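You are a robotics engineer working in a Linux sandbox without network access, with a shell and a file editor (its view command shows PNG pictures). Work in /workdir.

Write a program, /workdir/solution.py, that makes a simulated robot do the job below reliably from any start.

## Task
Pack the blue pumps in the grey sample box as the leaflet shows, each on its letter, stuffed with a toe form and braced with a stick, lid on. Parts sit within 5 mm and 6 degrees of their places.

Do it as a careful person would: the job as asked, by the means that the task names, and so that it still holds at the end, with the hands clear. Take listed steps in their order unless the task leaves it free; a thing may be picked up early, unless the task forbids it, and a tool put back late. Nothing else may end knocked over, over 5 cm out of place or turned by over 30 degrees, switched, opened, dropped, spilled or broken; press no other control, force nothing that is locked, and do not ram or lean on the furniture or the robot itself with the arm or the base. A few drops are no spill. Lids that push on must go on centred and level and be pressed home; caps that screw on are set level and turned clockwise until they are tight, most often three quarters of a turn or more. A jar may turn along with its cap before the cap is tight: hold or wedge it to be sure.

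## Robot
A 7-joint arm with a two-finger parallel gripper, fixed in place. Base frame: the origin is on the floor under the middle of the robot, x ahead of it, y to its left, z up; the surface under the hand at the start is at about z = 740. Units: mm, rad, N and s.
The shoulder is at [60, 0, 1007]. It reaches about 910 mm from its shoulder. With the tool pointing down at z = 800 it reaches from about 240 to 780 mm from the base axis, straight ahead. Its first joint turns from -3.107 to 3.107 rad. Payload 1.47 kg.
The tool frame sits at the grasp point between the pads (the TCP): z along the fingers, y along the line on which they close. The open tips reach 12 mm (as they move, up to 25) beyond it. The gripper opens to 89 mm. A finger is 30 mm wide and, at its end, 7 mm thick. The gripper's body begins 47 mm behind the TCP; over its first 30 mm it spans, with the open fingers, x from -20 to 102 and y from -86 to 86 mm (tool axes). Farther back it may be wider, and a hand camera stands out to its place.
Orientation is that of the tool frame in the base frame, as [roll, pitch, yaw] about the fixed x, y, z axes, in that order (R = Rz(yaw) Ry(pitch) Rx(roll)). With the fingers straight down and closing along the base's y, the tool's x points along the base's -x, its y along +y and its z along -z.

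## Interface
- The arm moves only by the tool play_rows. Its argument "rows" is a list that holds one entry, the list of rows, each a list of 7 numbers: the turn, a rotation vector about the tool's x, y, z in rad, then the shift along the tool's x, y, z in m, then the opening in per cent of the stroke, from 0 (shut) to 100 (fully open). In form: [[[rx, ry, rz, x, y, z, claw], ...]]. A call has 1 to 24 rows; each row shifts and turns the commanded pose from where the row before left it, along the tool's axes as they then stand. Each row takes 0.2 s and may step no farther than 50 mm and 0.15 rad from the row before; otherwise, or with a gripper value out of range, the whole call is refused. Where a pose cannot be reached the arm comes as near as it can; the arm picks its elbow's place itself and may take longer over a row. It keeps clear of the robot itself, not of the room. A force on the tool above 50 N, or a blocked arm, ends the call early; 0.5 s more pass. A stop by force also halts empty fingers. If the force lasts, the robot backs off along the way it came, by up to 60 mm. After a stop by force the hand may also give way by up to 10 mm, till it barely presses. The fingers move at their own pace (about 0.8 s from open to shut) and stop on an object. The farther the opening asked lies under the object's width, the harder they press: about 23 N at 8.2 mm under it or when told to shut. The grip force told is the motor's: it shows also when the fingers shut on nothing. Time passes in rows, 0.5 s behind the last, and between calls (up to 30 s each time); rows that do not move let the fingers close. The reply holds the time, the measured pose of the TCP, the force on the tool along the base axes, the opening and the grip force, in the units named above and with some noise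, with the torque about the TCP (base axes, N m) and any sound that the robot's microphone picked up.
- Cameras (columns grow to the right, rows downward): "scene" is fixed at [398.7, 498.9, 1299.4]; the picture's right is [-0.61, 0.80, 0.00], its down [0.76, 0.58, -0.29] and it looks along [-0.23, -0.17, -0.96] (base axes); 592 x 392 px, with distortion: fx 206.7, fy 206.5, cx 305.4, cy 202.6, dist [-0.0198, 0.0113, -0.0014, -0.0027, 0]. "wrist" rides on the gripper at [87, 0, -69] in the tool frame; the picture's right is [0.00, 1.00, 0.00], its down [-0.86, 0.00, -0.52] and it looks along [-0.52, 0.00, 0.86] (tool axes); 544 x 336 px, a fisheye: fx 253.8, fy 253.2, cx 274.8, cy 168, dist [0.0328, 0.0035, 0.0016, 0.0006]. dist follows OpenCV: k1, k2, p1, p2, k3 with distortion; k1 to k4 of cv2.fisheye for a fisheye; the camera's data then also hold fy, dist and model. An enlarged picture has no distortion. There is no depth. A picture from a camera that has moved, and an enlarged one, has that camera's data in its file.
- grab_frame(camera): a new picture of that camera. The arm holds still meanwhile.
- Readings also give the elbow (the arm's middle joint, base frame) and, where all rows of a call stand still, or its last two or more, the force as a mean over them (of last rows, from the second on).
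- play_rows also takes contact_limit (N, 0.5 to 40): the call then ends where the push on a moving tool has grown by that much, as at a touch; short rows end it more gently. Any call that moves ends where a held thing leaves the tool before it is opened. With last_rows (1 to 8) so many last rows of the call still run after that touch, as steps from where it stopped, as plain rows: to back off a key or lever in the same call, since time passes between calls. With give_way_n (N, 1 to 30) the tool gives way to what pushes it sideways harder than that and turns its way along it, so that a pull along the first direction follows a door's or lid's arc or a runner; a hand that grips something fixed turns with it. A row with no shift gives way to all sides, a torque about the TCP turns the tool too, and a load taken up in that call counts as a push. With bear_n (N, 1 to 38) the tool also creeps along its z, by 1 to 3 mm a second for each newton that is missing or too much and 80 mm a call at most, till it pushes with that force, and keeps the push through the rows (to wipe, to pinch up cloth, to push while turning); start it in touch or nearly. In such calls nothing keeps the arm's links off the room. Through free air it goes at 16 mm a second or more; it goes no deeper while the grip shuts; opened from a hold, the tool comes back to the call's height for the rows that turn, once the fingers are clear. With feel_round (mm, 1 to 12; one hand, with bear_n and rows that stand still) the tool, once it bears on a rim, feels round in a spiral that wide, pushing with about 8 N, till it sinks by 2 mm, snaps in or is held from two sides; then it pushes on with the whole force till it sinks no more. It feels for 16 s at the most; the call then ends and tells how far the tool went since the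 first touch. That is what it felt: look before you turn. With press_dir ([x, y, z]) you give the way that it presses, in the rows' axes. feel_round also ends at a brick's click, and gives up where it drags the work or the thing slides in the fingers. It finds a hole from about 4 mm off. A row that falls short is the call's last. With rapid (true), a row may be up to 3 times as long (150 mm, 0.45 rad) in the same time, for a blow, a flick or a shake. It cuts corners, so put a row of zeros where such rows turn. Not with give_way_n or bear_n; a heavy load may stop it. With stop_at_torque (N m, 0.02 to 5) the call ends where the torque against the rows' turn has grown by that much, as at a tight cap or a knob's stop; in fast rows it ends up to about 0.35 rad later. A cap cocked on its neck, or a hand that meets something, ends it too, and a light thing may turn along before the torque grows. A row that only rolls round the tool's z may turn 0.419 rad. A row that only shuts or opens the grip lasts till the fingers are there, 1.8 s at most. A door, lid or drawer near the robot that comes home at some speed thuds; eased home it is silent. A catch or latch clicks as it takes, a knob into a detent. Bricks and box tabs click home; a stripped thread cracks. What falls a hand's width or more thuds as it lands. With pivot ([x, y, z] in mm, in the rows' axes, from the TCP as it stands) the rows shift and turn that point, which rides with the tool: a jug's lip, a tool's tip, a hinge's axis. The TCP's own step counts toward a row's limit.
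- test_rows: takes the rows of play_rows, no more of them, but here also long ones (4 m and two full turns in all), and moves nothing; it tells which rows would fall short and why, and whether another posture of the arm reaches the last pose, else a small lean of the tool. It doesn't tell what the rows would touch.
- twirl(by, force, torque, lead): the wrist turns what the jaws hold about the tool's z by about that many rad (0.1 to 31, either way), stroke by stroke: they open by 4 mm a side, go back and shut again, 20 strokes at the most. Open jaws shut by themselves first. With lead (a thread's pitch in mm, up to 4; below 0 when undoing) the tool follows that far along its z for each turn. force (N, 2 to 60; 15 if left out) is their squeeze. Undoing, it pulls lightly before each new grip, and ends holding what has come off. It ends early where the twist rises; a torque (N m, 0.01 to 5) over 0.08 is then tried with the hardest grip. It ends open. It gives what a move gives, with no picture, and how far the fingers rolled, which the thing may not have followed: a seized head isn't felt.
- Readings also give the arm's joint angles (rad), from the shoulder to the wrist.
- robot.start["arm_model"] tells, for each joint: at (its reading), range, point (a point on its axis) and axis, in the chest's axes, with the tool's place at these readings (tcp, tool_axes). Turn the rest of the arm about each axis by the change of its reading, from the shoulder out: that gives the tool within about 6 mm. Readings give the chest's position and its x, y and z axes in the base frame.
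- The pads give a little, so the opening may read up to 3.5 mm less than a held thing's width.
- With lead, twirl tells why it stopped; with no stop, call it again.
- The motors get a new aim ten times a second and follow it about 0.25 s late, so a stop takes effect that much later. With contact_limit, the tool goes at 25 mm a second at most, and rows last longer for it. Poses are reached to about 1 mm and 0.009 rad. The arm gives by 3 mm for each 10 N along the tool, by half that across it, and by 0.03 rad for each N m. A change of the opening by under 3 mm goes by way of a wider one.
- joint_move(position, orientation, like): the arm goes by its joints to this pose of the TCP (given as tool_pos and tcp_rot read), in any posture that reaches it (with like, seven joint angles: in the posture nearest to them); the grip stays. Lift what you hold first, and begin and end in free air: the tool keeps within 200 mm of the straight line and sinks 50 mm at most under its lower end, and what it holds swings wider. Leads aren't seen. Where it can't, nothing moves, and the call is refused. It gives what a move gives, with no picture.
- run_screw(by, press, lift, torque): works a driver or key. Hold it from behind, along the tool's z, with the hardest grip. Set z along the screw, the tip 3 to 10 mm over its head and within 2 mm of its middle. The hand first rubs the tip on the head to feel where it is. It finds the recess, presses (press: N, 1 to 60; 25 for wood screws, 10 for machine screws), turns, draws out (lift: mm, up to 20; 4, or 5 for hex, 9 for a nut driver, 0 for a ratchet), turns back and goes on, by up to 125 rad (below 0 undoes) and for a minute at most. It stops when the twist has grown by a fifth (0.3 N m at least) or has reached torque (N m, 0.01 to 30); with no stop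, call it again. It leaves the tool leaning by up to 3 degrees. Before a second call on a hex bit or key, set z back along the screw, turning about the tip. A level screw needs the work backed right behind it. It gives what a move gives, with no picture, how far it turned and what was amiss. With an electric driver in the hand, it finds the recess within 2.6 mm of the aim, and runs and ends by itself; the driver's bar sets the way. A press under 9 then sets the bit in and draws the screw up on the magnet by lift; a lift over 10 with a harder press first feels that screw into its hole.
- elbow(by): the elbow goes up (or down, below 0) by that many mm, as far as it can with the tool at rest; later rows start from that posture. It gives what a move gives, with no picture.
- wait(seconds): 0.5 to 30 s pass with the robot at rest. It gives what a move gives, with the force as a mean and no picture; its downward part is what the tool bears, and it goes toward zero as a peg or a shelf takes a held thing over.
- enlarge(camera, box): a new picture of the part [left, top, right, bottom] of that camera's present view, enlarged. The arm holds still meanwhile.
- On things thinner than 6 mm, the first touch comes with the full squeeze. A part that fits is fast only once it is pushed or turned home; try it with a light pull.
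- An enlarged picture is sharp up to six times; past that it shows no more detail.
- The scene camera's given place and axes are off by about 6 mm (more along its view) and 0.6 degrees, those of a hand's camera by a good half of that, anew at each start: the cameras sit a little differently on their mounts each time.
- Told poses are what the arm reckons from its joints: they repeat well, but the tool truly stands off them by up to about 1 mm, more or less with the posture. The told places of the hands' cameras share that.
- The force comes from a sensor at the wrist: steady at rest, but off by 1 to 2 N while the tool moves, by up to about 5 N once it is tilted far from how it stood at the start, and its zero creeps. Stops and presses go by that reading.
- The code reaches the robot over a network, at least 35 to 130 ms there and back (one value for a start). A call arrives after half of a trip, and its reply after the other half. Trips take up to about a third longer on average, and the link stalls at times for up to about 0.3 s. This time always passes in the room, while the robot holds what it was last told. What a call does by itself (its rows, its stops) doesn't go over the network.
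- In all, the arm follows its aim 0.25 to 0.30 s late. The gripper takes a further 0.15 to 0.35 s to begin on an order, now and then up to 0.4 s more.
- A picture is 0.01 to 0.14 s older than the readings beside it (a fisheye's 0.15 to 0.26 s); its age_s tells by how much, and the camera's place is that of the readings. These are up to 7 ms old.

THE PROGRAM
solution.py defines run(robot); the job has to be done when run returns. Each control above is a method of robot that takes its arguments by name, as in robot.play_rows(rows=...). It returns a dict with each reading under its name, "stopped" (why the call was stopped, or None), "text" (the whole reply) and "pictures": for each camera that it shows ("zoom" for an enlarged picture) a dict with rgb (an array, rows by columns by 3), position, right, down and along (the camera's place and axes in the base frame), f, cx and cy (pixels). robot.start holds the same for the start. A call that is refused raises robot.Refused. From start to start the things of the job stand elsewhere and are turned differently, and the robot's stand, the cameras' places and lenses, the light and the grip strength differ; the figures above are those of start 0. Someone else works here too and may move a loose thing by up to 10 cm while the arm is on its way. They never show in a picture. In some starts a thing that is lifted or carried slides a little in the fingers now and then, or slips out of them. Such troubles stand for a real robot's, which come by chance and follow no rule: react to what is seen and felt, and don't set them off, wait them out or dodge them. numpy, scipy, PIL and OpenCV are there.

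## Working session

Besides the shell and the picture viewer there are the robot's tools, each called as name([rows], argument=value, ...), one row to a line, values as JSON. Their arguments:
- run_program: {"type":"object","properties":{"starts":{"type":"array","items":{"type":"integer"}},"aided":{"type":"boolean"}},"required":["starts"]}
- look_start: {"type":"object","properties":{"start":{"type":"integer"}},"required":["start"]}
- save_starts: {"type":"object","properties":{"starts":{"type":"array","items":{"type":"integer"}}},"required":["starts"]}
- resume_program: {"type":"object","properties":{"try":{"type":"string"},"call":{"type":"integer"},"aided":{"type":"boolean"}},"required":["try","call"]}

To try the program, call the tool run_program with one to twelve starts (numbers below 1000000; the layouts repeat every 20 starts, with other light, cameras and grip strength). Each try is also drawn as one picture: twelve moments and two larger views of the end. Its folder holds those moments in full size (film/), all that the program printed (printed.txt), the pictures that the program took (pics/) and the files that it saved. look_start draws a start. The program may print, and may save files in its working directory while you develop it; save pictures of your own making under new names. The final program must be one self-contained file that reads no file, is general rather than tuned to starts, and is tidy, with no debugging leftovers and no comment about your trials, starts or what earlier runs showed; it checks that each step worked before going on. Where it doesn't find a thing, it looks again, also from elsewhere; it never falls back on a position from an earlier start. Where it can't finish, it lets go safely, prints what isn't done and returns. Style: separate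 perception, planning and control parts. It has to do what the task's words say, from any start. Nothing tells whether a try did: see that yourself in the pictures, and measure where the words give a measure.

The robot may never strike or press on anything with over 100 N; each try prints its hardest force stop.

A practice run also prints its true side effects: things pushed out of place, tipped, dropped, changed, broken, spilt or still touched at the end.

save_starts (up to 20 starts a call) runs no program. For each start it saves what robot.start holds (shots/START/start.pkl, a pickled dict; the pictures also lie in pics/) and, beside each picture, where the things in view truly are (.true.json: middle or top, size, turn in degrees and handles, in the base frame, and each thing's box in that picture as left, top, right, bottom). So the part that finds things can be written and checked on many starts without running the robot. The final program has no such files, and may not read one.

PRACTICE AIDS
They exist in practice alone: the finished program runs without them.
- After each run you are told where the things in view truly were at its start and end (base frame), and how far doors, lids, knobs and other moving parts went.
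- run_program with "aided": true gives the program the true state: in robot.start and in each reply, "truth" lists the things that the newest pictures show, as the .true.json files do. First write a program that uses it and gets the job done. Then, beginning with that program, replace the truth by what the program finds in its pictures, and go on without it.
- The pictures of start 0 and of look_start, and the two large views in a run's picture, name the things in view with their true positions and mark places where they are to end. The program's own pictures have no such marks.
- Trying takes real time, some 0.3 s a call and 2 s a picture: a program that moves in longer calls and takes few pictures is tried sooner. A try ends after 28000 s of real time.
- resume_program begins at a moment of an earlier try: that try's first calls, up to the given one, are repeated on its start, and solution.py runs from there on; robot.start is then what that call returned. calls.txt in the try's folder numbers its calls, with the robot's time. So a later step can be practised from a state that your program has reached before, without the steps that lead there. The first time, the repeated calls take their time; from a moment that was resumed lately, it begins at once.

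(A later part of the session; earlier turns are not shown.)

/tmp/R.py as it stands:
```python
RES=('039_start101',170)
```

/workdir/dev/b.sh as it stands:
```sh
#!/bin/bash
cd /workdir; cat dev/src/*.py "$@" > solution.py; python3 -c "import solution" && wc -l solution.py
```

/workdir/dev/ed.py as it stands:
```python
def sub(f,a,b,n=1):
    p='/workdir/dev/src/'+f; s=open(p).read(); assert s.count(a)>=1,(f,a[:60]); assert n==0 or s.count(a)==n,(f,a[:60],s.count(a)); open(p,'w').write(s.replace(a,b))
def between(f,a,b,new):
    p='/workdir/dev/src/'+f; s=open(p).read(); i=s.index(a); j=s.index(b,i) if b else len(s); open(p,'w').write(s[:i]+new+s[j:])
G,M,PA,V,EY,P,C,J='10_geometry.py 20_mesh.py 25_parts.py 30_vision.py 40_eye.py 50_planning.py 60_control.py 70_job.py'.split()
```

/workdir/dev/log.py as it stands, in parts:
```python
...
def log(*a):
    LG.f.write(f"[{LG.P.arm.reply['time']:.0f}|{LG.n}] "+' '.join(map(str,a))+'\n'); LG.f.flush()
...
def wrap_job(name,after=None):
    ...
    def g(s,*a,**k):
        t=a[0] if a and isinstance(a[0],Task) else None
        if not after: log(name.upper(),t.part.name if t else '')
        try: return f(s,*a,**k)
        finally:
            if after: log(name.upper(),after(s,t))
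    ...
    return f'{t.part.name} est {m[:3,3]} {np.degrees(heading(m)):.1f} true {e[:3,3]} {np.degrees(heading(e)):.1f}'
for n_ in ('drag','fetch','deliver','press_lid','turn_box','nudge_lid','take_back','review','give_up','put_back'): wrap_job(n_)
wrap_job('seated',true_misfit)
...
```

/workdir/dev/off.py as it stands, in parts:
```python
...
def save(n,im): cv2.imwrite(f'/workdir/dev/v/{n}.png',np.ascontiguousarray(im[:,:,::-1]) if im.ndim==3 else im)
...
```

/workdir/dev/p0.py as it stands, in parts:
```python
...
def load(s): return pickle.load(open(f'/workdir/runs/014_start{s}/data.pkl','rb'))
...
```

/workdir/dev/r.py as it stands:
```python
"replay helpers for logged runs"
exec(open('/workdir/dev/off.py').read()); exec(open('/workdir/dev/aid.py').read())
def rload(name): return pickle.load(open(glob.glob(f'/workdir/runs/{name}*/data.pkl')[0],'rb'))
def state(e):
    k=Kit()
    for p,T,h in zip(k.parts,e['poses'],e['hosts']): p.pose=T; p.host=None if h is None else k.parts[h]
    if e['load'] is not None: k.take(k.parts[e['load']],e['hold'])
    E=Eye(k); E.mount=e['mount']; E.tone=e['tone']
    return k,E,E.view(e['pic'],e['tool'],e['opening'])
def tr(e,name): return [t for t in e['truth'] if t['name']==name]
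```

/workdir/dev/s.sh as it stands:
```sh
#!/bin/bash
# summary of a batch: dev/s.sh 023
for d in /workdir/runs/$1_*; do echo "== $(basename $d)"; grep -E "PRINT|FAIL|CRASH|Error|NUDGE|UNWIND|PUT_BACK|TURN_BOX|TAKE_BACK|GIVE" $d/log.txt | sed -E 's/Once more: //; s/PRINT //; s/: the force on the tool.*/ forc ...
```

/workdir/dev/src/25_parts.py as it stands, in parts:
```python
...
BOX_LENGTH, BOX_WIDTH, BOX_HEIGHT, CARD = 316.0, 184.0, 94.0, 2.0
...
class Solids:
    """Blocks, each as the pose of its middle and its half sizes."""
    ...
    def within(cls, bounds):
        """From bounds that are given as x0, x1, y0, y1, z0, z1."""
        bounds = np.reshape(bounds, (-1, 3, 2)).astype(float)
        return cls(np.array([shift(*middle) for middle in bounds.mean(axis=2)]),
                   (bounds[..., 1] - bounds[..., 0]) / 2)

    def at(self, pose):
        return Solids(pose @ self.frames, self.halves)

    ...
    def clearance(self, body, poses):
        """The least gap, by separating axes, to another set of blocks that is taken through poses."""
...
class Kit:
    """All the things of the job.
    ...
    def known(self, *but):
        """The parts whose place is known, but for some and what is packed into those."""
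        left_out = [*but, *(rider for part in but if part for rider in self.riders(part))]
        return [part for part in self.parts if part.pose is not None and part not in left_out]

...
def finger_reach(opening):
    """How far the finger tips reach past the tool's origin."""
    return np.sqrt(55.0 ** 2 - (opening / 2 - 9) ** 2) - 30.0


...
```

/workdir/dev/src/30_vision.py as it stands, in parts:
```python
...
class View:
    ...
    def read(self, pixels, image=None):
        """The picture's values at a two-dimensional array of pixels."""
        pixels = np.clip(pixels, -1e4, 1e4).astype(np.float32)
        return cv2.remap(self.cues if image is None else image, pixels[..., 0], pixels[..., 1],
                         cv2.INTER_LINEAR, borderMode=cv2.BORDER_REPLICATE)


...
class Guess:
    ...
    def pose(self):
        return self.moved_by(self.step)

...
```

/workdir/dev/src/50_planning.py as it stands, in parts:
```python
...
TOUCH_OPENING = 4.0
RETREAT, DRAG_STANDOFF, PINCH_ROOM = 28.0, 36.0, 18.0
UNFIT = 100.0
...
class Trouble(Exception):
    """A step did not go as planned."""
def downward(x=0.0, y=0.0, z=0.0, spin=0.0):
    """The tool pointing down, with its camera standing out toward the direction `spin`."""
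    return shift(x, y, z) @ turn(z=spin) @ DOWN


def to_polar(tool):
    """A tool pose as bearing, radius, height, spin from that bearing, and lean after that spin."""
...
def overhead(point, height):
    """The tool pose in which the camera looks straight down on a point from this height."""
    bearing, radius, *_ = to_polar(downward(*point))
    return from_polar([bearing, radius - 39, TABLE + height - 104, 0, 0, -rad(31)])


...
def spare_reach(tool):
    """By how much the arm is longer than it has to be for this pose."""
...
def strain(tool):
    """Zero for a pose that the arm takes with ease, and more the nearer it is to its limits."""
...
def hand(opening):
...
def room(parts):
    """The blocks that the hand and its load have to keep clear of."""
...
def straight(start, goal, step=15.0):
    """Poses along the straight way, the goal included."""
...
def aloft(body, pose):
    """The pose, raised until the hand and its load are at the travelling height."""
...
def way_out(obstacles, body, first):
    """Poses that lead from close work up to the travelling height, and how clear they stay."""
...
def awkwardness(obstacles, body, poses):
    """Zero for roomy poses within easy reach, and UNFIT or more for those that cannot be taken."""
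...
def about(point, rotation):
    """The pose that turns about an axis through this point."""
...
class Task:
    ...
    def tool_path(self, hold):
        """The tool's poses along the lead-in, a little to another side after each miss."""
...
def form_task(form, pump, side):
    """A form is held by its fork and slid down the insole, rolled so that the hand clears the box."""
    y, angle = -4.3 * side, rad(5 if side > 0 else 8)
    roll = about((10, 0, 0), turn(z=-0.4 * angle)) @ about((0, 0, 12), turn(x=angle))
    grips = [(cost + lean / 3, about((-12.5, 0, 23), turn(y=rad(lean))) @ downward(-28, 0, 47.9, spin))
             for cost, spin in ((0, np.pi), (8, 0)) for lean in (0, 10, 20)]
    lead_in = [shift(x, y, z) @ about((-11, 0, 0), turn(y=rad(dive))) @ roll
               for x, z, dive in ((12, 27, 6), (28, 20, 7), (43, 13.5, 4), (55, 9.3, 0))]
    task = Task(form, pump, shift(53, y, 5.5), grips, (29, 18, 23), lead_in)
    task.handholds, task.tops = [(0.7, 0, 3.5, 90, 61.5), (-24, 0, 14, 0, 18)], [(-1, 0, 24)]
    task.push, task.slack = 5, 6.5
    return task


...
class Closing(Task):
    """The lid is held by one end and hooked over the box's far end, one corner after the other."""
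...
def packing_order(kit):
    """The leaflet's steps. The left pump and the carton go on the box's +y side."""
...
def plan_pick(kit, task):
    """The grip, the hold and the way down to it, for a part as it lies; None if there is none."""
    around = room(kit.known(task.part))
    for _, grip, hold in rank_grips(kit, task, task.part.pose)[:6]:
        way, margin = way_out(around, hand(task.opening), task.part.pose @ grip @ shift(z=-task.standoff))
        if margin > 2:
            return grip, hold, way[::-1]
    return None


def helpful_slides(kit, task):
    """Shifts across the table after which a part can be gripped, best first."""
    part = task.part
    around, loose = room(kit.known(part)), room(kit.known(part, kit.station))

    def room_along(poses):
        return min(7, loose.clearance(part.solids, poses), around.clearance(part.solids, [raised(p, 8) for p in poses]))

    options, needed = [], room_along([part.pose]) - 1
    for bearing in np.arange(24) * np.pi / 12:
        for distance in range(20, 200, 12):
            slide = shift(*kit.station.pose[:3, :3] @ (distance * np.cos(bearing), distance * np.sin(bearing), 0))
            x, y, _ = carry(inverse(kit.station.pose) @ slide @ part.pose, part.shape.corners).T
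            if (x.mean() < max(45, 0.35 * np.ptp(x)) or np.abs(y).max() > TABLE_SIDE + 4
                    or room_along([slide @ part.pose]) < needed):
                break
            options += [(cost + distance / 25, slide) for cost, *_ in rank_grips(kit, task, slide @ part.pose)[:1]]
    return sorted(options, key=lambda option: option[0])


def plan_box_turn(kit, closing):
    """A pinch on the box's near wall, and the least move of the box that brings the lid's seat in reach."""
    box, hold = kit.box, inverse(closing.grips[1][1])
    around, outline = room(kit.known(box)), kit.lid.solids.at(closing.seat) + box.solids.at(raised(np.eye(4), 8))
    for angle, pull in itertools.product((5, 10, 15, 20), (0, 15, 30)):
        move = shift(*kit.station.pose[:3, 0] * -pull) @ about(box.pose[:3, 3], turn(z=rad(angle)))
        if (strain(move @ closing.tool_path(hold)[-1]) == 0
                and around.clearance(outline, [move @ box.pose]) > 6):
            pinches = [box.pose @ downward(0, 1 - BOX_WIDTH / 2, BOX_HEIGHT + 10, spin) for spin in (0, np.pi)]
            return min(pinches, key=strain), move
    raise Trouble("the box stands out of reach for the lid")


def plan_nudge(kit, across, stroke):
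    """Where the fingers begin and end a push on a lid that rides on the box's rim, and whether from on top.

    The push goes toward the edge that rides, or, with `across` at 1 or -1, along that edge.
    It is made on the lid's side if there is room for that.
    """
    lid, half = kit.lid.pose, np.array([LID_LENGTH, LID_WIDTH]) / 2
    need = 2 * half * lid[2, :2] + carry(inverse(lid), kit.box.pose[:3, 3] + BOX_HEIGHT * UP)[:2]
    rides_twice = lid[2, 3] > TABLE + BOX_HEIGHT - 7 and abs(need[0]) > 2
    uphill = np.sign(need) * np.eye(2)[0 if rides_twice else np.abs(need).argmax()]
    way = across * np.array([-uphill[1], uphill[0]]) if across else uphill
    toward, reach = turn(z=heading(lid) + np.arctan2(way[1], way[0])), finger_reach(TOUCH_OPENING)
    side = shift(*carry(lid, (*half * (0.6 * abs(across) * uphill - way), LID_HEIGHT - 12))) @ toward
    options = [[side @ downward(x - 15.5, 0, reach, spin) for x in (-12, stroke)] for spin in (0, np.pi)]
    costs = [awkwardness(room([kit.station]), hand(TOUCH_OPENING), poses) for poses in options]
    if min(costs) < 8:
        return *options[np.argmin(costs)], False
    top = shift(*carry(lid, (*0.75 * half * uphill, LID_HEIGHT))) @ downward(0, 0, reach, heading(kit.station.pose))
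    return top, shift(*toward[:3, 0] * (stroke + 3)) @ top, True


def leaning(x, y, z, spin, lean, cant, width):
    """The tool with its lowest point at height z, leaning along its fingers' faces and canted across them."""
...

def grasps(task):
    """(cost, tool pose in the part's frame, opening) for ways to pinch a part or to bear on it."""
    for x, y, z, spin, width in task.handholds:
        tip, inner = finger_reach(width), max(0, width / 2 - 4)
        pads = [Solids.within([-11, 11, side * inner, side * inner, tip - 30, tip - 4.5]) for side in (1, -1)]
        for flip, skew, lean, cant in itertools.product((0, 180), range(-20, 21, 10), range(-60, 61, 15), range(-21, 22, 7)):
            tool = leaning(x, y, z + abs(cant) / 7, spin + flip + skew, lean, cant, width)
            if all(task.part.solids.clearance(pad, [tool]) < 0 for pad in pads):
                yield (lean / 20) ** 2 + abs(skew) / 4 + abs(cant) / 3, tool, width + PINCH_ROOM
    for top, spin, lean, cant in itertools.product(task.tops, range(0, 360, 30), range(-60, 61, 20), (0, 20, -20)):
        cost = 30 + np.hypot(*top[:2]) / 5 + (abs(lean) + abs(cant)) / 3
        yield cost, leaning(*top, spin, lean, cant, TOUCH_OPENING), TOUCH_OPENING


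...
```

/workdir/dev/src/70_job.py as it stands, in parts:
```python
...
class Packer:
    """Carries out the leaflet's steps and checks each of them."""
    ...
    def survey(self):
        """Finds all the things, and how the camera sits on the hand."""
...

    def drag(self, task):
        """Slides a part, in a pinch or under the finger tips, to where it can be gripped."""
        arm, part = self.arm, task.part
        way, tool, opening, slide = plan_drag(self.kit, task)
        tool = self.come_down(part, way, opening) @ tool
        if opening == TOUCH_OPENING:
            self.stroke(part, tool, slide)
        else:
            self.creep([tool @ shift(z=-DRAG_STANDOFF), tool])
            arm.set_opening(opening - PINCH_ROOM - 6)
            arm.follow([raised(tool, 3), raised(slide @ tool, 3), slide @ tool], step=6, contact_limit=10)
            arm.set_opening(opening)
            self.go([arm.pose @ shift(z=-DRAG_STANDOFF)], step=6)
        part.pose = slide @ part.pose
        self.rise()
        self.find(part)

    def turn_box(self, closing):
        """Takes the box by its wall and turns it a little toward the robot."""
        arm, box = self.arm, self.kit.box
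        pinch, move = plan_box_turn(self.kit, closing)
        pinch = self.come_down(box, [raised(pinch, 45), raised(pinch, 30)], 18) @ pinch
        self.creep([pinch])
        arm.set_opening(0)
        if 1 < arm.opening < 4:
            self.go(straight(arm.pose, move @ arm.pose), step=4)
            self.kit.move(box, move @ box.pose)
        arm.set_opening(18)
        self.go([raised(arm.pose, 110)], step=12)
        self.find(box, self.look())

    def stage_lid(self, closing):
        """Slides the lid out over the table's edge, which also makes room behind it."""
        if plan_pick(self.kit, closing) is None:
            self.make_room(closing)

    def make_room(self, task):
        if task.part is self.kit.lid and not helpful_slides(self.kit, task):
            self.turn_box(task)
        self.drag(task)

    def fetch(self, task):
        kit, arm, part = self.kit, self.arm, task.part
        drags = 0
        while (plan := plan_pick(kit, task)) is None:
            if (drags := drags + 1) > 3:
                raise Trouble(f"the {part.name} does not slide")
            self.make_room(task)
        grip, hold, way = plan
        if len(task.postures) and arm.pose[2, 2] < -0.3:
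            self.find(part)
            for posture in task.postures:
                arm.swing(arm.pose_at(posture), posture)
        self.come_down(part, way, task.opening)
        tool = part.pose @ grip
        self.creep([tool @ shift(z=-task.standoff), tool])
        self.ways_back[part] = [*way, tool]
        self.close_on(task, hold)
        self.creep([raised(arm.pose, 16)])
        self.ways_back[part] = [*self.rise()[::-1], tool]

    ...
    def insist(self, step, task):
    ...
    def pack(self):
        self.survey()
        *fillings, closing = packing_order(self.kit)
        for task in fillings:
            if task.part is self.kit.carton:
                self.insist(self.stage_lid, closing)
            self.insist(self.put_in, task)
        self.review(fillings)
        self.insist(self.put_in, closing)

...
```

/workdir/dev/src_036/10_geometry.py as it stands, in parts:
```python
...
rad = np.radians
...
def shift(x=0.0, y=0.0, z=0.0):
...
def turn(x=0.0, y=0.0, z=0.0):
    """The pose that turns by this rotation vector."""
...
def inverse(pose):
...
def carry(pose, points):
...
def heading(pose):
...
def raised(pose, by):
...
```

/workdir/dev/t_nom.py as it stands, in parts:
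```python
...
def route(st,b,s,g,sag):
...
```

```bash
cd /workdir && export OMP_NUM_THREADS=1 OPENBLAS_NUM_THREADS=1 && cat > /tmp/e.py <<'EOF'
exec(open('dev/ed.py').read())
between(P,'def grasps(task):',None,'''def grasps(task, between):
    """(cost, tool pose in the part's frame, opening) for ways to pinch a part or to bear on it.

    The tool's angles come from a grid, which is shifted by the shares `between` of its steps.
    """
    def grid(*ranges):
        return itertools.product(*(np.add(values, share * values.step) for values, share in zip(ranges, between)))

    for x, y, z, spin, width in task.handholds:
        tip, inner = finger_reach(width), max(0, width / 2 - 4)
        pads = [Solids.within([-11, 11, side * inner, side * inner, tip - 30, tip - 4.5]) for side in (1, -1)]
        for flip in 0, 180:
            for skew, lean, cant in grid(range(-20, 21, 10), range(-60, 61, 15), range(-21, 22, 7)):
                tool = leaning(x, y, z + abs(cant) / 7, spin + flip + skew, lean, cant, width)
                if all(task.part.solids.clearance(pad, [tool]) < 0 for pad in pads):
                    yield (lean / 20) ** 2 + abs(skew) / 4 + abs(cant) / 3, tool, width + PINCH_ROOM
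    for top in task.tops:
        for spin, lean, cant in grid(range(0, 360, 30), range(-60, 61, 20), range(-20, 21, 20)):
            cost = 30 + np.hypot(*top[:2]) / 5 + (abs(lean) + abs(cant)) / 3
            yield cost, leaning(*top, spin, lean, cant, TOUCH_OPENING), TOUCH_OPENING


def clear_grasps(kit, task, between):
    """(cost, tool pose, opening) for those grasps that the hand has room for, best first."""
    part, around, options = task.part, room(kit.known(task.part)), []
    for cost, grasp, opening in grasps(task, between):
        tool, body = part.pose @ grasp, hand(opening)
        if strain(tool) < 8 and part.solids.clearance(body, [raised(grasp, 3)]) > 2:
            cost += abs(to_polar(tool)[3])
            cost += awkwardness(around, body, [raised(tool, task.graze), tool @ shift(z=-DRAG_STANDOFF)])
            options += [(cost, tool, opening)] * int(cost < UNFIT)
    return sorted(options, key=lambda option: option[0])


def plan_drag(kit, task):
    """For a part that cannot be gripped where it lies: the way down, the grasp, its opening, the slide."""
    around, loose = room(kit.known(task.part)), room(kit.known(task.part, kit.station))
    slides, plans = helpful_slides(kit, task), []
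    for between in itertools.product((0, -0.5), repeat=3) if slides else ():
        for cost, tool, opening in clear_grasps(kit, task, between)[:12]:
            way, margin = way_out(around, hand(opening), tool @ shift(z=-DRAG_STANDOFF))
            for extra, slide in slides[:12] if margin > 2 else ():
                path = [raised(pose, task.graze) for pose in straight(tool, slide @ tool)]
                extra += sum(awkwardness(things, hand(opening), path) for things in (around, loose))
                plans += [(cost + extra, way[::-1], tool, opening, slide)] * int(extra < UNFIT)
        if plans:
            return min(plans, key=lambda plan: plan[0])[1:]
    raise Trouble(f"the {task.part.name} cannot be gripped where it lies")
''')
sub(P,'[(-1, 0, 24)]','[(-1, 0, 24), (10, 0, 20)]')
EOF
python3 /tmp/e.py; cat > /tmp/t.py <<'EOF'
exec(open('/workdir/dev/r.py').read()); import time
k=Kit()
for p,(T,h) in zip(k.parts,pickle.load(open('/tmp/k108.pkl','rb'))): p.pose=T; p.host=None if h is None else k.parts[h]
task=packing_order(k)[4]; part=task.part
for b in itertools.product((0,-.5),repeat=3):
    t0=time.time(); o=clear_grasps(k,task,b); print(b,len(o),[(round(c),op,(inverse(k.station.pose)@t)[:3,2].round(1)) for c,t,op in o[:3]],round(time.time()-t0,1))
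way,tool,op,sl=plan_drag(k,task); print(op,(inverse(k.station.pose)@tool).round(2),k.station.pose[:3,:3].T@sl[:3,3])
EOF
python3 /tmp/t.py; grep -h "MOVED" runs/0[2-4]*/log.txt | sed -E 's/^\[[0-9|]*\] +MOVED //; s/ \[.*//' | sort | uniq -c
```

```text
(0, 0, 0) 0 [] 0.7
(0, 0, -0.5) 0 [] 0.6
(0, -0.5, 0) 1 [(68, 4.0, array([ 0.7,  0.6, -0.3]))] 0.7
(0, -0.5, -0.5) 1 [(72, 4.0, array([ 0.8,  0.4, -0.3]))] 0.7
(-0.5, 0, 0) 0 [] 0.6
(-0.5, 0, -0.5) 0 [] 0.6
(-0.5, -0.5, 0) 0 [] 0.7
(-0.5, -0.5, -0.5) 2 [(64, 4.0, array([ 0.8,  0.5, -0.3])), (73, 4.0, array([ 0.7,  0.6, -0.3]))] 0.6
4.0 [[   0.2    0.6    0.7  330.6]
 [   0.3   -0.8    0.6 -159.7]
 [   0.9    0.1   -0.3   47.5]
 [   0.     0.     0.     1. ]] [-116. -116.    0.]
     17 box divider
      4 drying sachet
     59 heel tip carton
     48 leaflet
     16 left blue pump
     10 right blue pump
     17 sample box
    129 sample box lid
```

```bash
cd /workdir && grep "MOVED leaflet" runs/0[2-4]*/log.txt | cut -c6-90 | awk -F/ '{c[$1]++; if(c[$1]<=2)print}' | tail -20; cat dev/res.py; sed -n 118,126p runs/042_start108/calls.txt | cut -c1-120
```

```text
036_start86/log.txt:[510|226]   MOVED leaflet [ 25. 830.  90.] tilt 0
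036_start91/log.txt:[527|226]   MOVED leaflet [ 5. -9.  0.] tilt 0
036_start93/log.txt:[469|220]   MOVED leaflet [ 570. -604.  -90.] tilt 0
036_start93/log.txt:[489|229]   MOVED leaflet [-570.  604.   90.] tilt 0
039_start100/log.txt:[537|253]   MOVED leaflet [ 570. -604.  -90.] tilt 0
039_start100/log.txt:[561|264]   MOVED leaflet [-570.  604.   90.] tilt 0
039_start83/log.txt:[660|305]   MOVED leaflet [ 25. 830.  90.] tilt 0
039_start98/log.txt:[526|246]   MOVED leaflet [ 570. -604.  -90.] tilt 0
039_start99/log.txt:[492|234]   MOVED leaflet [ -25. -830.  -90.] tilt 0
039_start99/log.txt:[514|245]   MOVED leaflet [ 25. 830.  90.] tilt 0
041_start101/log.txt:[546|265]   MOVED leaflet [ -25. -830.  -90.] tilt 0
041_start101/log.txt:[557|270]   MOVED leaflet [ 25. 830.  90.] tilt 0
042_start103/log.txt:[547|257]   MOVED leaflet [ -25. -830.  -90.] tilt 0
042_start106/log.txt:[525|245]   MOVED leaflet [ -25. -830.  -90.] tilt 0
042_start106/log.txt:[546|256]   MOVED leaflet [ 25. 830.  90.] tilt 0
042_start107/log.txt:[652|295]   MOVED leaflet [ 570. -604.  -90.] tilt 0
042_start107/log.txt:[675|306]   MOVED leaflet [-570.  604.   90.] tilt 0
042_start110/log.txt:[510|237]   MOVED leaflet [ 570. -604.  -90.] tilt 0
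042_start113/log.txt:[538|257]   MOVED leaflet [ 570. -604.  -90.] tilt 0
042_start113/log.txt:[561|268]   MOVED leaflet [-570.  604.   90.] tilt 0
# resume support: RES=(run name, call)
def _survey(s):
    import glob
    D=pickle.load(open(glob.glob(f'/workdir/runs/{RES[0]}*/data.pkl')[0],'rb')); e=[e for e in D if e['n']<=RES[1]][-1]; k=s.kit; LG.D[:]=D[:7]; LG.n=RES[1]
    for p,T,h in zip(k.parts,e['poses'],e['hosts']): p.pose=T; p.host=None if h is None else k.parts[h]
    if e['load'] is not None: k.take(k.parts[e['load']],e['hold'])
    s.eye.mount=e['mount']; s.eye.tone=e['tone']; s.arm.claw=0. if k.load else 100*s.arm.opening/88.9
    if len(RES)>2: RES[2](s)
Packer.survey=_survey
_co=Packer.put_in; SEEN=set()
def _pi(s,t):
    if t.hold is None: t.hold=inverse(t.grips[0][1])
    first=t.part not in SEEN; SEEN.add(t.part)
    if not(first and t.part.host and t.part is not s.kit.lid): _co(s,t)
Packer.put_in=_pi
_run2=run
def run(robot):
    robot.start=dict(robot.wait(seconds=.5)); robot.start['arm_model']=pickle.load(open('/workdir/shots/19/start.pkl','rb'))['arm_model']; _run2(robot)
118 248.0 s play_rows
119 248.1 s grab_frame
120 251.2 s play_rows
121 252.6 s play_rows
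122 253.6 s play_rows
123 253.8 s grab_frame
124 255.1 s play_rows
```

```bash
cd /workdir && echo "RES=('042_start108',119)" > /tmp/R.py; cat > /tmp/X.py <<'EOF'
def _pack(s):
    s.survey(); T=packing_order(s.kit); s.insist(s.put_in,T[4])
Packer.pack=_pack
EOF
dev/b.sh dev/log.py dev/res.py /tmp/R.py /tmp/X.py
```

```text
2277 solution.py
```

resume_program(try="042_start108", call=119, aided=true)

```text
start 108: the program ran to its end; ended at 687 s after 189 calls; force stops 0; side effects: none; picture: runs/043_start108/film.png
truly, at the start (base frame, mm): sample box middle [343.0, 404.0, 787.0], turned -40.0 degrees; sample box lid middle [108.0, 581.0, 756.0], turned 44.0 degrees; box divider middle [254.0, 263.0, 775.0], turned -43.0 degrees; left blue pump middle [558.0, 107.0, 781.0], turned -134.0 degrees; pulp toe form middle [545.0, 266.0, 755.0], turned -146.0 degrees; shoe stick middle [675.0, 263.0, 759.0], turned -149.0 degrees; right blue pump middle [490.0, 46.0, 781.0], turned -135.0 degrees; pulp toe form middle [639.0, 159.0, 755.0], turned -136.0 degrees; shoe stick middle [711.0, 285.0, 759.0], turned -149.0 degrees; drying sachet middle [697.0, 124.0, 748.0], turned -39.0 degrees; leaflet middle [510.0, 510.0, 963.0], turned -45.0 degrees; stick rest middle [692.0, 274.0, 750.0], turned -59.0 degrees
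truly, at the end (base frame, mm): sample box middle [343.0, 404.0, 787.0], turned -40.0 degrees; sample box lid middle [108.0, 581.0, 756.0], turned 44.0 degrees; box divider middle [325.0, 420.0, 777.0], turned 140.0 degrees; left blue pump middle [351.0, 450.0, 783.0], turned -130.0 degrees; pulp toe form middle [553.0, 343.0, 755.0], turned -130.0 degrees; shoe stick middle [675.0, 263.0, 759.0], turned -149.0 degrees; right blue pump middle [292.0, 381.0, 783.0], turned 50.0 degrees; shoe stick middle [711.0, 285.0, 759.0], turned -149.0 degrees; drying sachet middle [697.0, 124.0, 748.0], turned -39.0 degrees; leaflet middle [510.0, 510.0, 963.0], turned -45.0 degrees; stick rest middle [692.0, 274.0, 750.0], turned -59.0 degrees
```

```bash
cd /workdir && cut -c1-150 runs/043*/log.txt
```

```text
[249|119] FETCH toe form
[256|124]   #7 locat toe form OK m0.62 n128 c0.92 (-0.8,0.4,0.5,0.3|t0/0) 
[256|124] PRINT Once more: the toe form is not where it was.
[258|125] FETCH toe form
[258|125] DRAG toe form
[267|130]   #8 locat toe form OK m0.50 n20 c0.81 (-0.6,0.8,0.5,1.3|t0/0) 
[272|132]   #9 still toe form OK m0.70 n101 c0.88 (-0.6,0.8,0.5,1.3|t0/0) fit(-0.4,0.3,0.5,-0.2|t0/0)
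[274|133]   short 2.7 0.005 q [  -5   42   24  112   91   51 -158]
[277|134]   STOP row 10: the force on the tool changed by as muc F [ 0.5 -0.9  0.6] w 3.9
[294|140]   q [-21 -19  40 136  25  30 -19] r 498
[294|141]   #10 locat toe form OK m0.54 n60 c0.88 (-2.6,1.6,0.5,2.9|t0/0) 
[294|141] DRAG toe form
[301|144]   #11 locat toe form OK m0.58 n63 c0.93 (-1.7,1.0,0.5,0.8|t0/0) 
[305|146]   #12 still toe form OK m0.68 n105 c0.90 (-1.7,1.0,0.5,0.8|t0/0) fit(-1.3,0.2,0.5,-0.8|t0/0)
[310|148]   STOP row 10: the force on the tool changed by as muc F [ 0.7 -0.5  0.9] w 3.9
[327|155]   #13 locat toe form OK m0.62 n68 c0.92 (-1.4,0.8,0.5,1.4|t0/0) 
[327|155] DRAG toe form
[333|158]   #14 locat toe form OK m0.61 n92 c0.91 (-0.9,0.5,0.5,0.6|t0/0) 
[337|160]   #15 still toe form OK m0.60 n118 c0.90 (-0.9,0.5,0.5,0.6|t0/0) fit(-0.8,0.5,0.5,0.0|t0/0)
[342|162]   STOP row 10: the force on the tool changed by as muc F [ 0.7 -0.4  0.5] w 3.9
[358|168]   #16 locat toe form OK m0.53 n65 c0.88 (-1.6,1.0,0.5,1.8|t0/0) 
[358|168] PRINT Once more: the toe form does not slide.
[358|168] FETCH toe form
[358|168] DRAG toe form
[365|171]   #17 locat toe form OK m0.61 n94 c0.93 (-1.2,0.5,0.5,0.9|t0/0) 
[369|173]   #18 still toe form OK m0.59 n120 c0.94 (-1.2,0.5,0.5,0.9|t0/0) fit(-0.9,-0.0,0.5,-0.1|t0/0)
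[373|175]   STOP row 9: the force on the tool changed by as much F [-0.1 -0.3  0.6] w 3.9
[389|181]   #19 locat toe form OK m0.55 n68 c0.91 (-1.9,0.8,0.5,1.9|t0/0) 
[389|181] DRAG toe form
[396|184]   #20 locat toe form OK m0.64 n91 c0.93 (-1.4,0.5,0.5,0.6|t0/0) 
[400|186]   #21 still toe form OK m0.61 n129 c0.82 (-1.4,0.5,0.5,0.6|t0/0) fit(-0.9,0.4,0.5,-0.6|t0/0)
[405|188]   STOP row 10: the force on the tool changed by as muc F [0.4 0.1 0. ] w 3.9
[422|195]   #22 locat toe form OK m0.53 n66 c0.89 (-2.1,1.2,0.5,1.7|t0/0) 
[422|195] DRAG toe form
[428|198]   #23 locat toe form OK m0.61 n92 c0.93 (-1.2,0.9,0.5,0.7|t0/0) 
[432|200]   #24 still toe form OK m0.60 n126 c0.91 (-1.2,0.9,0.5,0.7|t0/0) fit(-0.9,0.6,0.5,-0.0|t0/0)
[437|202]   STOP row 10: the force on the tool changed by as muc F [-0.1  0.   0.5] w 3.9
[453|208]   #25 locat toe form OK m0.51 n68 c0.90 (-2.0,1.3,0.5,2.7|t0/0) 
[453|208] PRINT Once more: the toe form does not slide.
[453|208] FETCH toe form
[453|208] DRAG toe form
[459|211]   #26 locat toe form OK m0.62 n94 c0.92 (-1.5,0.9,0.5,1.7|t0/0) 
[463|213]   #27 still toe form OK m0.60 n123 c0.88 (-1.5,0.9,0.5,1.7|t0/0) fit(-0.9,0.3,0.5,0.3|t0/0)
[468|215]   STOP row 10: the force on the tool changed by as muc F [0.4 0.2 0.3] w 3.9
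[485|221]   q [-17 -14  37 133  19  28 -14] r 518
[485|222]   #28 locat toe form OK m0.53 n68 c0.91 (-1.4,1.1,0.5,1.2|t0/0) 
[485|222] DRAG toe form
[491|225]   #29 locat toe form OK m0.64 n94 c0.92 (-1.1,0.9,0.5,0.6|t0/0) 
[495|227]   #30 still toe form OK m0.59 n118 c0.94 (-1.1,0.9,0.5,0.6|t0/0) fit(-1.1,0.5,0.5,-0.3|t0/0)
[500|229]   STOP row 10: the force on the tool changed by as muc F [0.1 0.6 0.5] w 3.9
[517|236]   #31 locat toe form OK m0.53 n69 c0.92 (-1.3,0.8,0.5,1.4|t0/0) 
[517|236] DRAG toe form
[524|239]   #32 locat toe form OK m0.61 n94 c0.91 (-0.9,0.6,0.5,1.0|t0/0) 
[528|241]   #33 still toe form OK m0.60 n119 c0.96 (-0.9,0.6,0.5,1.0|t0/0) fit(-1.4,0.6,0.5,0.1|t0/0)
[532|243]   STOP row 10: the force on the tool changed by as muc F [0.4 0.1 0.6] w 3.9
[548|249]   #34 locat toe form OK m0.55 n65 c0.91 (-1.2,1.3,0.5,1.9|t0/0) 
[548|249] PRINT Once more: the toe form does not slide.
[548|249] FETCH toe form
[548|249] DRAG toe form
[555|252]   #35 locat toe form OK m0.64 n94 c0.91 (-0.5,0.7,0.5,0.5|t0/0) 
[559|254]   #36 still toe form OK m0.59 n120 c0.92 (-0.5,0.7,0.5,0.5|t0/0) fit(-0.3,0.6,0.5,-0.4|t0/0)
[564|256]   STOP row 10: the force on the tool changed by as muc F [0.4 0.  0.8] w 3.9
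[580|262]   #37 locat toe form OK m0.54 n66 c0.88 (-1.1,1.3,0.5,1.9|t0/0) 
[580|262] DRAG toe form
[586|265]   #38 locat toe form OK m0.64 n94 c0.92 (-0.8,1.1,0.5,1.4|t0/0) 
[590|267]   #39 still toe form OK m0.60 n121 c0.90 (-0.8,1.1,0.5,1.4|t0/0) fit(-0.7,0.9,0.5,0.5|t0/0)
[595|269]   STOP row 10: the force on the tool changed by as muc F [-0.1  0.   0.5] w 3.9
[611|275]   #40 locat toe form OK m0.55 n65 c0.90 (-2.0,1.8,0.5,2.0|t0/0) 
[611|275] DRAG toe form
[618|278]   #41 locat toe form OK m0.61 n93 c0.90 (-1.4,1.4,0.5,1.0|t0/0) 
[622|280]   #42 still toe form OK m0.59 n118 c0.92 (-1.4,1.4,0.5,1.0|t0/0) fit(-0.9,0.8,0.5,-0.2|t0/0)
[626|282]   STOP row 10: the force on the tool changed by as muc F [ 0.4 -0.2  0.6] w 3.9
[643|288]   q [-18 -12  36 132  14  28 -10] r 525
[643|289]   #43 locat toe form OK m0.49 n66 c0.91 (-0.4,-0.0,0.5,-0.8|t0/0) 
[643|289] PRINT Once more: the toe form does not slide.
[643|289] FETCH toe form
[643|289] DRAG toe form
[653|292]   q [-10  19  36 121  57  31  53] r 576
[653|293]   #44 locat toe form OK m0.61 n114 c0.94 (-0.5,0.1,0.5,-0.4|t0/0) 
[657|295]   #45 still toe form OK m0.58 n130 c0.90 (-0.5,0.1,0.5,-0.4|t0/0) fit(-0.1,-0.2,0.5,-0.8|t0/0)
[662|297] PRINT Once more: the toe form is not felt.
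[667|298] FETCH toe form
[667|298] DRAG toe form
[673|302]   #46 locat toe form OK m0.63 n116 c0.94 (-0.5,0.1,0.5,-0.5|t0/0) 
[677|304]   #47 still toe form OK m0.62 n130 c0.94 (-0.5,0.1,0.5,-0.5|t0/0) fit(-0.6,-0.2,0.5,-0.6|t0/0)
[682|306] PRINT Once more: the toe form is not felt.
[682|306] PRINT Not done: the toe form is not packed. Still out of the box: lid, stick, stick, carton, sac
[682|306] GIVE_UP 
[687|307] END cpu 42
```

```bash
cd /workdir && export OMP_NUM_THREADS=1 OPENBLAS_NUM_THREADS=1 && cat > /tmp/t.py <<'EOF'
exec(open('/workdir/dev/r.py').read())
D=rload('043_start108')
for i in range(7,20):
    e=D[i]; S=e['poses'][0]; t=[t for t in tr(e,'pulp toe form') if t['centre'][0]>500]
    print(i,e['n'],(inverse(S)@e['tool'])[:3,3].round(),(inverse(S)@e['tool'])[:3,2].round(2),[(carry(inverse(S),x['centre']).round(),x.get('turn'),x.get('tilt')) for x in t])
save('a',grid([D[i]['pic']['rgb'] for i in (9,10,12,13)],2))
EOF
python3 /tmp/t.py; sed -n 125,145p runs/043*/calls.txt | cut -c1-100; ls runs/043*/film
```

```text
7 124 [ 278. -178.  138.] [ 0.   0.2 -1. ] [(array([ 347., -150.,   15.]), None, 0)]
8 130 [ 304. -180.  136.] [ 0.7  0.6 -0.3] [(array([ 347., -150.,   15.]), None, 0)]
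9 132 [ 305. -182.   60.] [ 0.7  0.6 -0.3] [(array([ 347., -150.,   15.]), None, 0)]
10 141 [ 196. -250.  276.] [ 0.5 -0.2 -0.9] [(array([ 344., -154.,   15.]), None, 0)]
11 144 [ 301. -173.  139.] [ 0.8  0.4 -0.4] [(array([ 344., -154.,   15.]), None, 0)]
12 146 [ 299. -172.   66.] [ 0.8  0.4 -0.4] [(array([ 344., -154.,   15.]), None, 0)]
13 155 [ 213. -192.  276.] [ 0.5 -0.2 -0.8] [(array([ 339., -157.,   15.]), None, 0)]
14 158 [ 308. -170.  142.] [ 0.6  0.4 -0.7] [(array([ 339., -157.,   15.]), None, 0)]
15 160 [ 308. -169.   80.] [ 0.6  0.4 -0.7] [(array([ 339., -157.,   15.]), None, 0)]
16 168 [ 189. -255.  275.] [ 0.5 -0.2 -0.9] [(array([ 338., -157.,   15.]), None, 0)]
17 171 [ 308. -170.  142.] [ 0.6  0.4 -0.7] [(array([ 338., -157.,   15.]), None, 0)]
18 173 [ 307. -170.   80.] [ 0.6  0.4 -0.7] [(array([ 338., -157.,   15.]), None, 0)]
19 181 [ 196. -247.  276.] [ 0.5 -0.2 -0.9] [(array([ 338., -155.,   15.]), None, 0)]
125 256.1 s grab_frame
126 257.5 s play_rows
127 262.3 s play_rows
128 265.2 s play_rows
129 266.3 s elbow
130 267.4 s play_rows
131 267.5 s grab_frame
132 271.8 s play_rows
133 271.9 s grab_frame
134 274.2 s play_rows
135 276.7 s play_rows
136 282.0 s play_rows
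137 283.7 s play_rows
138 288.4 s play_rows
139 291.9 s play_rows
140 293.1 s elbow
141 294.1 s play_rows
142 294.2 s grab_frame
143 299.9 s play_rows
144 301.0 s play_rows
145 301.1 s grab_frame
00_0s.png
01_33s.png
02_62s.png
03_98s.png
04_126s.png
05_164s.png
06_206s.png
07_262s.png
08_325s.png
09_458s.png
10_569s.png
11_687s.png
```

View /workdir/dev/v/a.png

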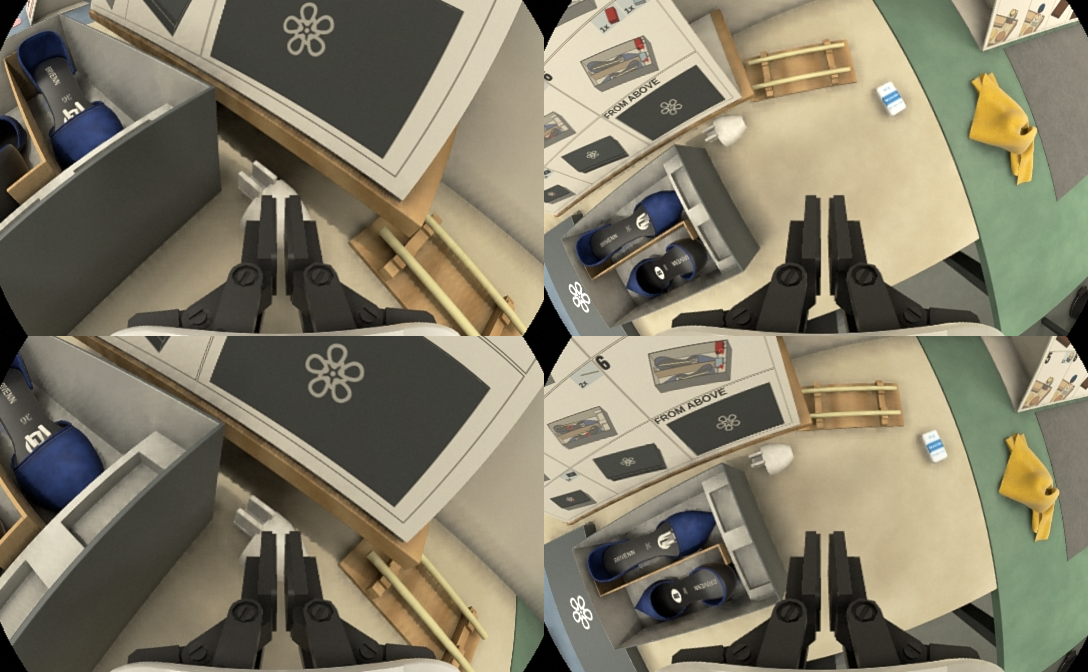

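```bash
cd /workdir && export OMP_NUM_THREADS=1 OPENBLAS_NUM_THREADS=1 && for f in runs/0[2-4]*/log.txt; do awk -v f=$f '/DRAG/{d=$3} /FETCH|DELIVER|PRESS/{d=""} /STOP.*w [34]\./{if(d!=""&&d!="lid")print f,d}' $f; done | sort | uniq -c
cat > /tmp/e.py <<'EOF'
exec(open('dev/ed.py').read())
sub(P,'task.handholds, task.tops = [(0.7, 0, 3.5, 90, 61.5), (-24, 0, 14, 0, 18)], [(-1, 0, 24), (10, 0, 20)]','task.handholds = [(0.7, 0, 3.5, 90, 61.5), (-24, 0, 14, 0, 18)]')
between(P,'def plan_box_turn(','def plan_nudge(','')
sub(P,'''    """For a part that cannot be gripped where it lies: the way down, the grasp, its opening, the slide."""''','''    """The way down, the grasp, its opening and the slide that bring a part out; None if there are none."""''')
sub(P,'''    raise Trouble(f"the {task.part.name} cannot be gripped where it lies")
''','''    return None


def box_moves(kit):
    """Small moves of the box, least first, after which it stands clear and the lid's seat is in reach."""
    box, closing = kit.box, Closing(kit)
    tool = closing.tool_path(inverse(closing.grips[1][1]))[-1]
    around, outline = room(kit.known(box)), kit.lid.solids.at(closing.seat) + box.solids.at(raised(np.eye(4), 8))
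    offsets = [(0, 0), (-15, 0), (-30, 0), (-42, 0), (-30, 30), (-30, -30), (0, 42), (0, -42)]
    for (x, y), angle in sorted(itertools.product(offsets, range(0, 21, 5)), key=lambda m: np.hypot(*m[0]) + 3 * m[1]):
        move = shift(*kit.station.pose[:3, :3] @ (x, y, 0)) @ about(box.pose[:3, 3], turn(z=rad(angle)))
        if (x or angle or y) and strain(move @ tool) == 0 and around.clearance(outline, [move @ box.pose]) > 6:
            yield move


def plan_box_move(kit, task):
    """A pinch on the box's near wall, and the move of the box that lets the hand deal with a part."""
    box, start = kit.box, kit.box.pose
    pinch = min((start @ downward(0, 1 - BOX_WIDTH / 2, BOX_HEIGHT + 10, spin) for spin in (0, np.pi)), key=strain)
    for move in box_moves(kit):
        kit.move(box, move @ start)
        helps = plan_pick(kit, task) or len(clear_grasps(kit, task, (0, 0, 0))) > 2 and helpful_slides(kit, task)
        kit.move(box, start)
        if helps:
            return pinch, move
    raise Trouble(f"the {task.part.name} cannot be gripped where it lies")
''')
sub(J,'''    def drag(self, task):
        """Slides a part, in a pinch or under the finger tips, to where it can be gripped."""
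        arm, part = self.arm, task.part
        way, tool, opening, slide = plan_drag(self.kit, task)
''','''    def drag(self, part, way, tool, opening, slide):
        """Slides a part, in a pinch or under the finger tips, to where it can be gripped."""
        arm = self.arm
''')
sub(J,'''    def turn_box(self, closing):
        """Takes the box by its wall and turns it a little toward the robot."""
        arm, box = self.arm, self.kit.box
        pinch, move = plan_box_turn(self.kit, closing)
''','''    def move_box(self, pinch, move):
        """Takes the box by its wall, and turns or shifts it a little."""
        arm, box = self.arm, self.kit.box
''')
between(J,'    def stage_lid(','    def fetch(','''    def make_room(self, task):
        """Slides a part, or else the box, until the part can be gripped; returns the plan for that grip."""
        for tries_left in reversed(range(5)):
            if plan := plan_pick(self.kit, task):
                return plan
            if not tries_left:
                raise Trouble(f"the {task.part.name} does not slide")
            if plan := plan_drag(self.kit, task):
                self.drag(task.part, *plan)
            else:
                self.move_box(*plan_box_move(self.kit, task))

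''')
sub(J,'''        kit, arm, part = self.kit, self.arm, task.part
        drags = 0
        while (plan := plan_pick(kit, task)) is None:
            if (drags := drags + 1) > 3:
                raise Trouble(f"the {part.name} does not slide")
            self.make_room(task)
        grip, hold, way = plan
''','''        arm, part = self.arm, task.part
        grip, hold, way = self.make_room(task)
''')
sub(J,'''                self.insist(self.stage_lid, closing)
''','''                # The lid goes out over the table's edge now, as that also makes room behind it.
                self.insist(self.make_room, closing)
''')
EOF
python3 /tmp/e.py
cat > dev/t_sim.py <<'EOF'
def do_room(task):
    m=''
    for left in reversed(range(5)):
        if pl:=plan_pick(K,task): return m,pl
        if not left: raise Trouble(task.part.name+' does not slide')
        if pl:=plan_drag(K,task):
            way,tool,op,sl=pl; route(K.station,hand(op),overhead(K.box.pose[:3,3],420),way[0],0); task.part.pose=sl@task.part.pose
            m+='D'+'T'*int(op==TOUCH_OPENING and task.part is not K.lid)
        else:
            mv=plan_box_move(K,task)[1]; b=K.box.pose; K.move(K.box,mv@b); m+='B'
            if VERB: print('   box',(K.station.pose[:3,:3].T@(K.box.pose-b)[:3,3]).round(),round(np.degrees(heading(mv))))
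VERB=0
def do_stage(closing): return do_room(closing)[0]
def do_task(TS,j):
    task=TS[j]; p=task.part; m=''
    if j==7: m+=do_stage(TS[-1]).lower()
    r,(g,h,way)=do_room(task); m+=r
    route(K.station,hand(task.opening),overhead(K.box.pose[:3,3],420) if p is not K.lid else way[0],way[0],0)
    body=hand(task.width)+p.solids.at(h); w,mg=way_out(room(K.known(p)),body,raised(p.pose@g,16))
    route(K.station,body,w[2],aloft(body,task.tool_path(h)[0]),32)
    p.host=task.host; K.move(p,task.host.pose@task.seat); return m
EOF
cat dev/t_nom.py; sed -i "s/'turn_box'/'move_box'/" dev/log.py; sed -i 's/TURN_BOX/MOVE_BOX/' dev/s.sh
python3 - <<'EOF'
s=open('/workdir/dev/log.py').read()
s=s.replace("if not after: log(name.upper(),t.part.name if t else '')","if not after: log(name.upper(),t.part.name if t else a[0].name if a and isinstance(a[0],Part) else '')")
open('/workdir/dev/log.py','w').write(s)
EOF
cat > /tmp/t.py <<'EOF'
exec(open('/workdir/dev/r.py').read()); import time
exec(open('/workdir/dev/t_sim.py').read()); VERB=1
K=k=Kit()
for p,(T,h) in zip(k.parts,pickle.load(open('/tmp/k108.pkl','rb'))): p.pose=T; p.host=None if h is None else k.parts[h]
TS=packing_order(k); t0=time.time()
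print([do_task(TS,j) for j in range(4,10)],time.time()-t0)
EOF
python3 /tmp/t.py
```

```text
      1 runs/023_start42/log.txt toe
      3 runs/026_start41/log.txt carton
      1 runs/026_start47/log.txt carton
     19 runs/026_start47/log.txt toe
      3 runs/026_start52/log.txt carton
      1 runs/031_start82/log.txt carton
      1 runs/032_start78/log.txt carton
     12 runs/043_start108/log.txt toe
src=open('/workdir/dev/t_mc.py').read(); exec(src[:src.index("if __name__")])
_r=route; LOG=[]
def route(st,b,s,g,sag):
    w=_r(st,b,s,g,sag)
    if sag: LOG.append(f'{gap(s,w[0])[0]:.0f}/{gap(g,w[-1])[0]:.0f}')
    return w
for s,poses in KS:
    TS=setup(poses,0); LOG.clear()
    try: r=[do_task(TS,j) for j in range(10)]; print(s,''.join(r),*LOG)
    except Trouble as e: print(s,'FAIL',e,*LOG)Traceback (most recent call last):
  File "/tmp/t.py", line 6, in <module>
    print([do_task(TS,j) for j in range(4,10)],time.time()-t0)
           ~~~~~~~^^^^^^
  File "<string>", line 17, in do_task
  File "<string>", line 10, in do_room
  File "/workdir/dev/src/50_planning.py", line 477, in plan_box_move
    raise Trouble(f"the {task.part.name} cannot be gripped where it lies")
Trouble: the toe form cannot be gripped where it lies
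```

```bash
cd /workdir && export OMP_NUM_THREADS=1 OPENBLAS_NUM_THREADS=1 && cat > /tmp/t.py <<'EOF'
exec(open('/workdir/dev/r.py').read()); import time
K=k=Kit()
for p,(T,h) in zip(k.parts,pickle.load(open('/tmp/k108.pkl','rb'))): p.pose=T; p.host=None if h is None else k.parts[h]
TS=packing_order(k); task=TS[4]; b=k.box.pose
for mv in list(box_moves(k)):
    k.move(k.box,mv@b); o=clear_grasps(k,task,(0,0,0)); print((K.station.pose[:3,:3].T@(K.box.pose-b)[:3,3]).round(),round(np.degrees(heading(mv))),len(o),[round(c) for c,*_ in o[:3]]); k.move(k.box,b)
cl=Closing(k); tool=cl.tool_path(inverse(cl.grips[1][1]))[-1]; print(strain(tool),spare_reach(tool))
for x,y in (-42,0),(-30,30),(0,42):
    mv=shift(*k.station.pose[:3,:3]@(x,y,0)); print(x,y,strain(mv@tool),room(k.known(k.box)).clearance(k.lid.solids.at(cl.seat)+k.box.solids.at(raised(np.eye(4),8)),[mv@b]))
    k.move(k.box,mv@b); o=clear_grasps(k,task,(0,0,0)); print(len(o),[round(c) for c,*_ in o[:3]]); k.move(k.box,b)
EOF
python3 /tmp/t.py
```

```text
[-15.  -0.   0.] 5 0 []
[-30.  -0.   0.] 0 0 []
[-42.  -0.   0.] 0 0 []
[-30. -30.   0.] 0 0 []
[-30.   0.   0.] 5 0 []
[-42.  -0.   0.] 5 0 []
[-30. -30.   0.] 5 0 []
[-30.   0.   0.] 10 0 []
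[-42.  -0.   0.] 10 0 []
[-30. -30.   0.] 10 0 []
[-42.  -0.   0.] 15 0 []
18.444950568333752 -4.444950568333752
-42 0 0.0 8.0
0 []
-30 30 23.42958780756544 -2.296790450271743
1 [22]
0 42 50.981271044278515 -14.80352972943956
2 [20, 21]
```

```bash
cd /workdir && export OMP_NUM_THREADS=1 OPENBLAS_NUM_THREADS=1 && cat > /tmp/t.py <<'EOF'
exec(open('/workdir/dev/r.py').read()); import time
K=k=Kit()
for p,(T,h) in zip(k.parts,pickle.load(open('/tmp/k108.pkl','rb'))): p.pose=T; p.host=None if h is None else k.parts[h]
TS=packing_order(k); task=TS[4]; b=k.box.pose; part=task.part; around=room(k.known(part))
for hh in [(0.7,0,3.5,90,61.5),(-24,0,14,0,18),(-3,0,3.5,0,48),(3,0,3.5,45,56),(3,0,3.5,-45,56),(3,0,3.5,60,58),(3,0,3.5,-60,58)]:
    x,y,z,spin,w=hh; o=[]
    for flip,skew,lean,cant in itertools.product((0,180),range(-20,21,10),range(-75,76,7),range(-35,36,7)):
        g=leaning(x,y,z+abs(cant)/7,spin+flip+skew,lean,cant,w); tool=part.pose@g; body=hand(min(w+PINCH_ROOM,88))
        if strain(tool)<8: o.append((round(around.clearance(body,[tool,tool@shift(z=-DRAG_STANDOFF)]),1),round(part.solids.clearance(body,[raised(g,3)]),1),flip,skew,lean,cant))
    o.sort(reverse=True); print(hh,[tuple(map(float,x)) for x in o[:4]])
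EOF
python3 /tmp/t.py
```

```text
(0.7, 0, 3.5, 90, 61.5) [(6.8, 5.7, 0.0, 10.0, -75.0, 28.0), (3.2, 6.4, 0.0, 20.0, -75.0, 21.0), (3.1, 5.1, 0.0, 0.0, -68.0, 35.0), (2.8, 8.3, 0.0, 0.0, -75.0, 35.0)]
(-24, 0, 14, 0, 18) [(-5.6, 6.4, 180.0, -10.0, -75.0, -35.0), (-5.7, 2.2, 180.0, -20.0, -75.0, -28.0), (-7.4, 2.5, 180.0, -10.0, -68.0, -35.0), (-8.6, 40.0, 0.0, -20.0, 72.0, 35.0)]
(-3, 0, 3.5, 0, 48) [(-1.5, 1.0, 180.0, -20.0, -75.0, -21.0), (-2.3, 4.4, 180.0, -20.0, -75.0, -28.0), (-6.2, 5.1, 180.0, -10.0, -75.0, -28.0), (-7.3, 9.5, 180.0, -20.0, -75.0, -35.0)]
(3, 0, 3.5, 45, 56) [(-5.0, 40.0, 180.0, 20.0, 72.0, -35.0), (-9.1, 40.0, 180.0, 20.0, 65.0, -35.0), (-10.6, 4.7, 0.0, 20.0, -40.0, 35.0), (-11.6, 5.0, 180.0, 20.0, 37.0, -28.0)]
(3, 0, 3.5, -45, 56) [(5.5, 6.5, 180.0, 10.0, -75.0, -14.0), (5.5, 5.4, 180.0, -20.0, -75.0, 14.0), (4.6, 5.8, 180.0, 0.0, -75.0, -7.0), (3.8, 6.0, 180.0, -10.0, -75.0, 7.0)]
(3, 0, 3.5, 60, 58) [(-4.2, 6.8, 0.0, 20.0, -47.0, 35.0), (-4.5, 24.6, 180.0, 10.0, 51.0, -35.0), (-5.8, 7.8, 180.0, 20.0, 37.0, -28.0), (-5.9, 21.8, 180.0, 20.0, 51.0, -28.0)]
(3, 0, 3.5, -60, 58) [(7.5, 5.8, 180.0, -20.0, -75.0, 28.0), (5.0, 6.4, 180.0, -10.0, -75.0, 21.0), (4.7, 6.9, 180.0, 10.0, -75.0, 0.0), (4.7, 6.5, 180.0, 0.0, -75.0, 7.0)]
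```

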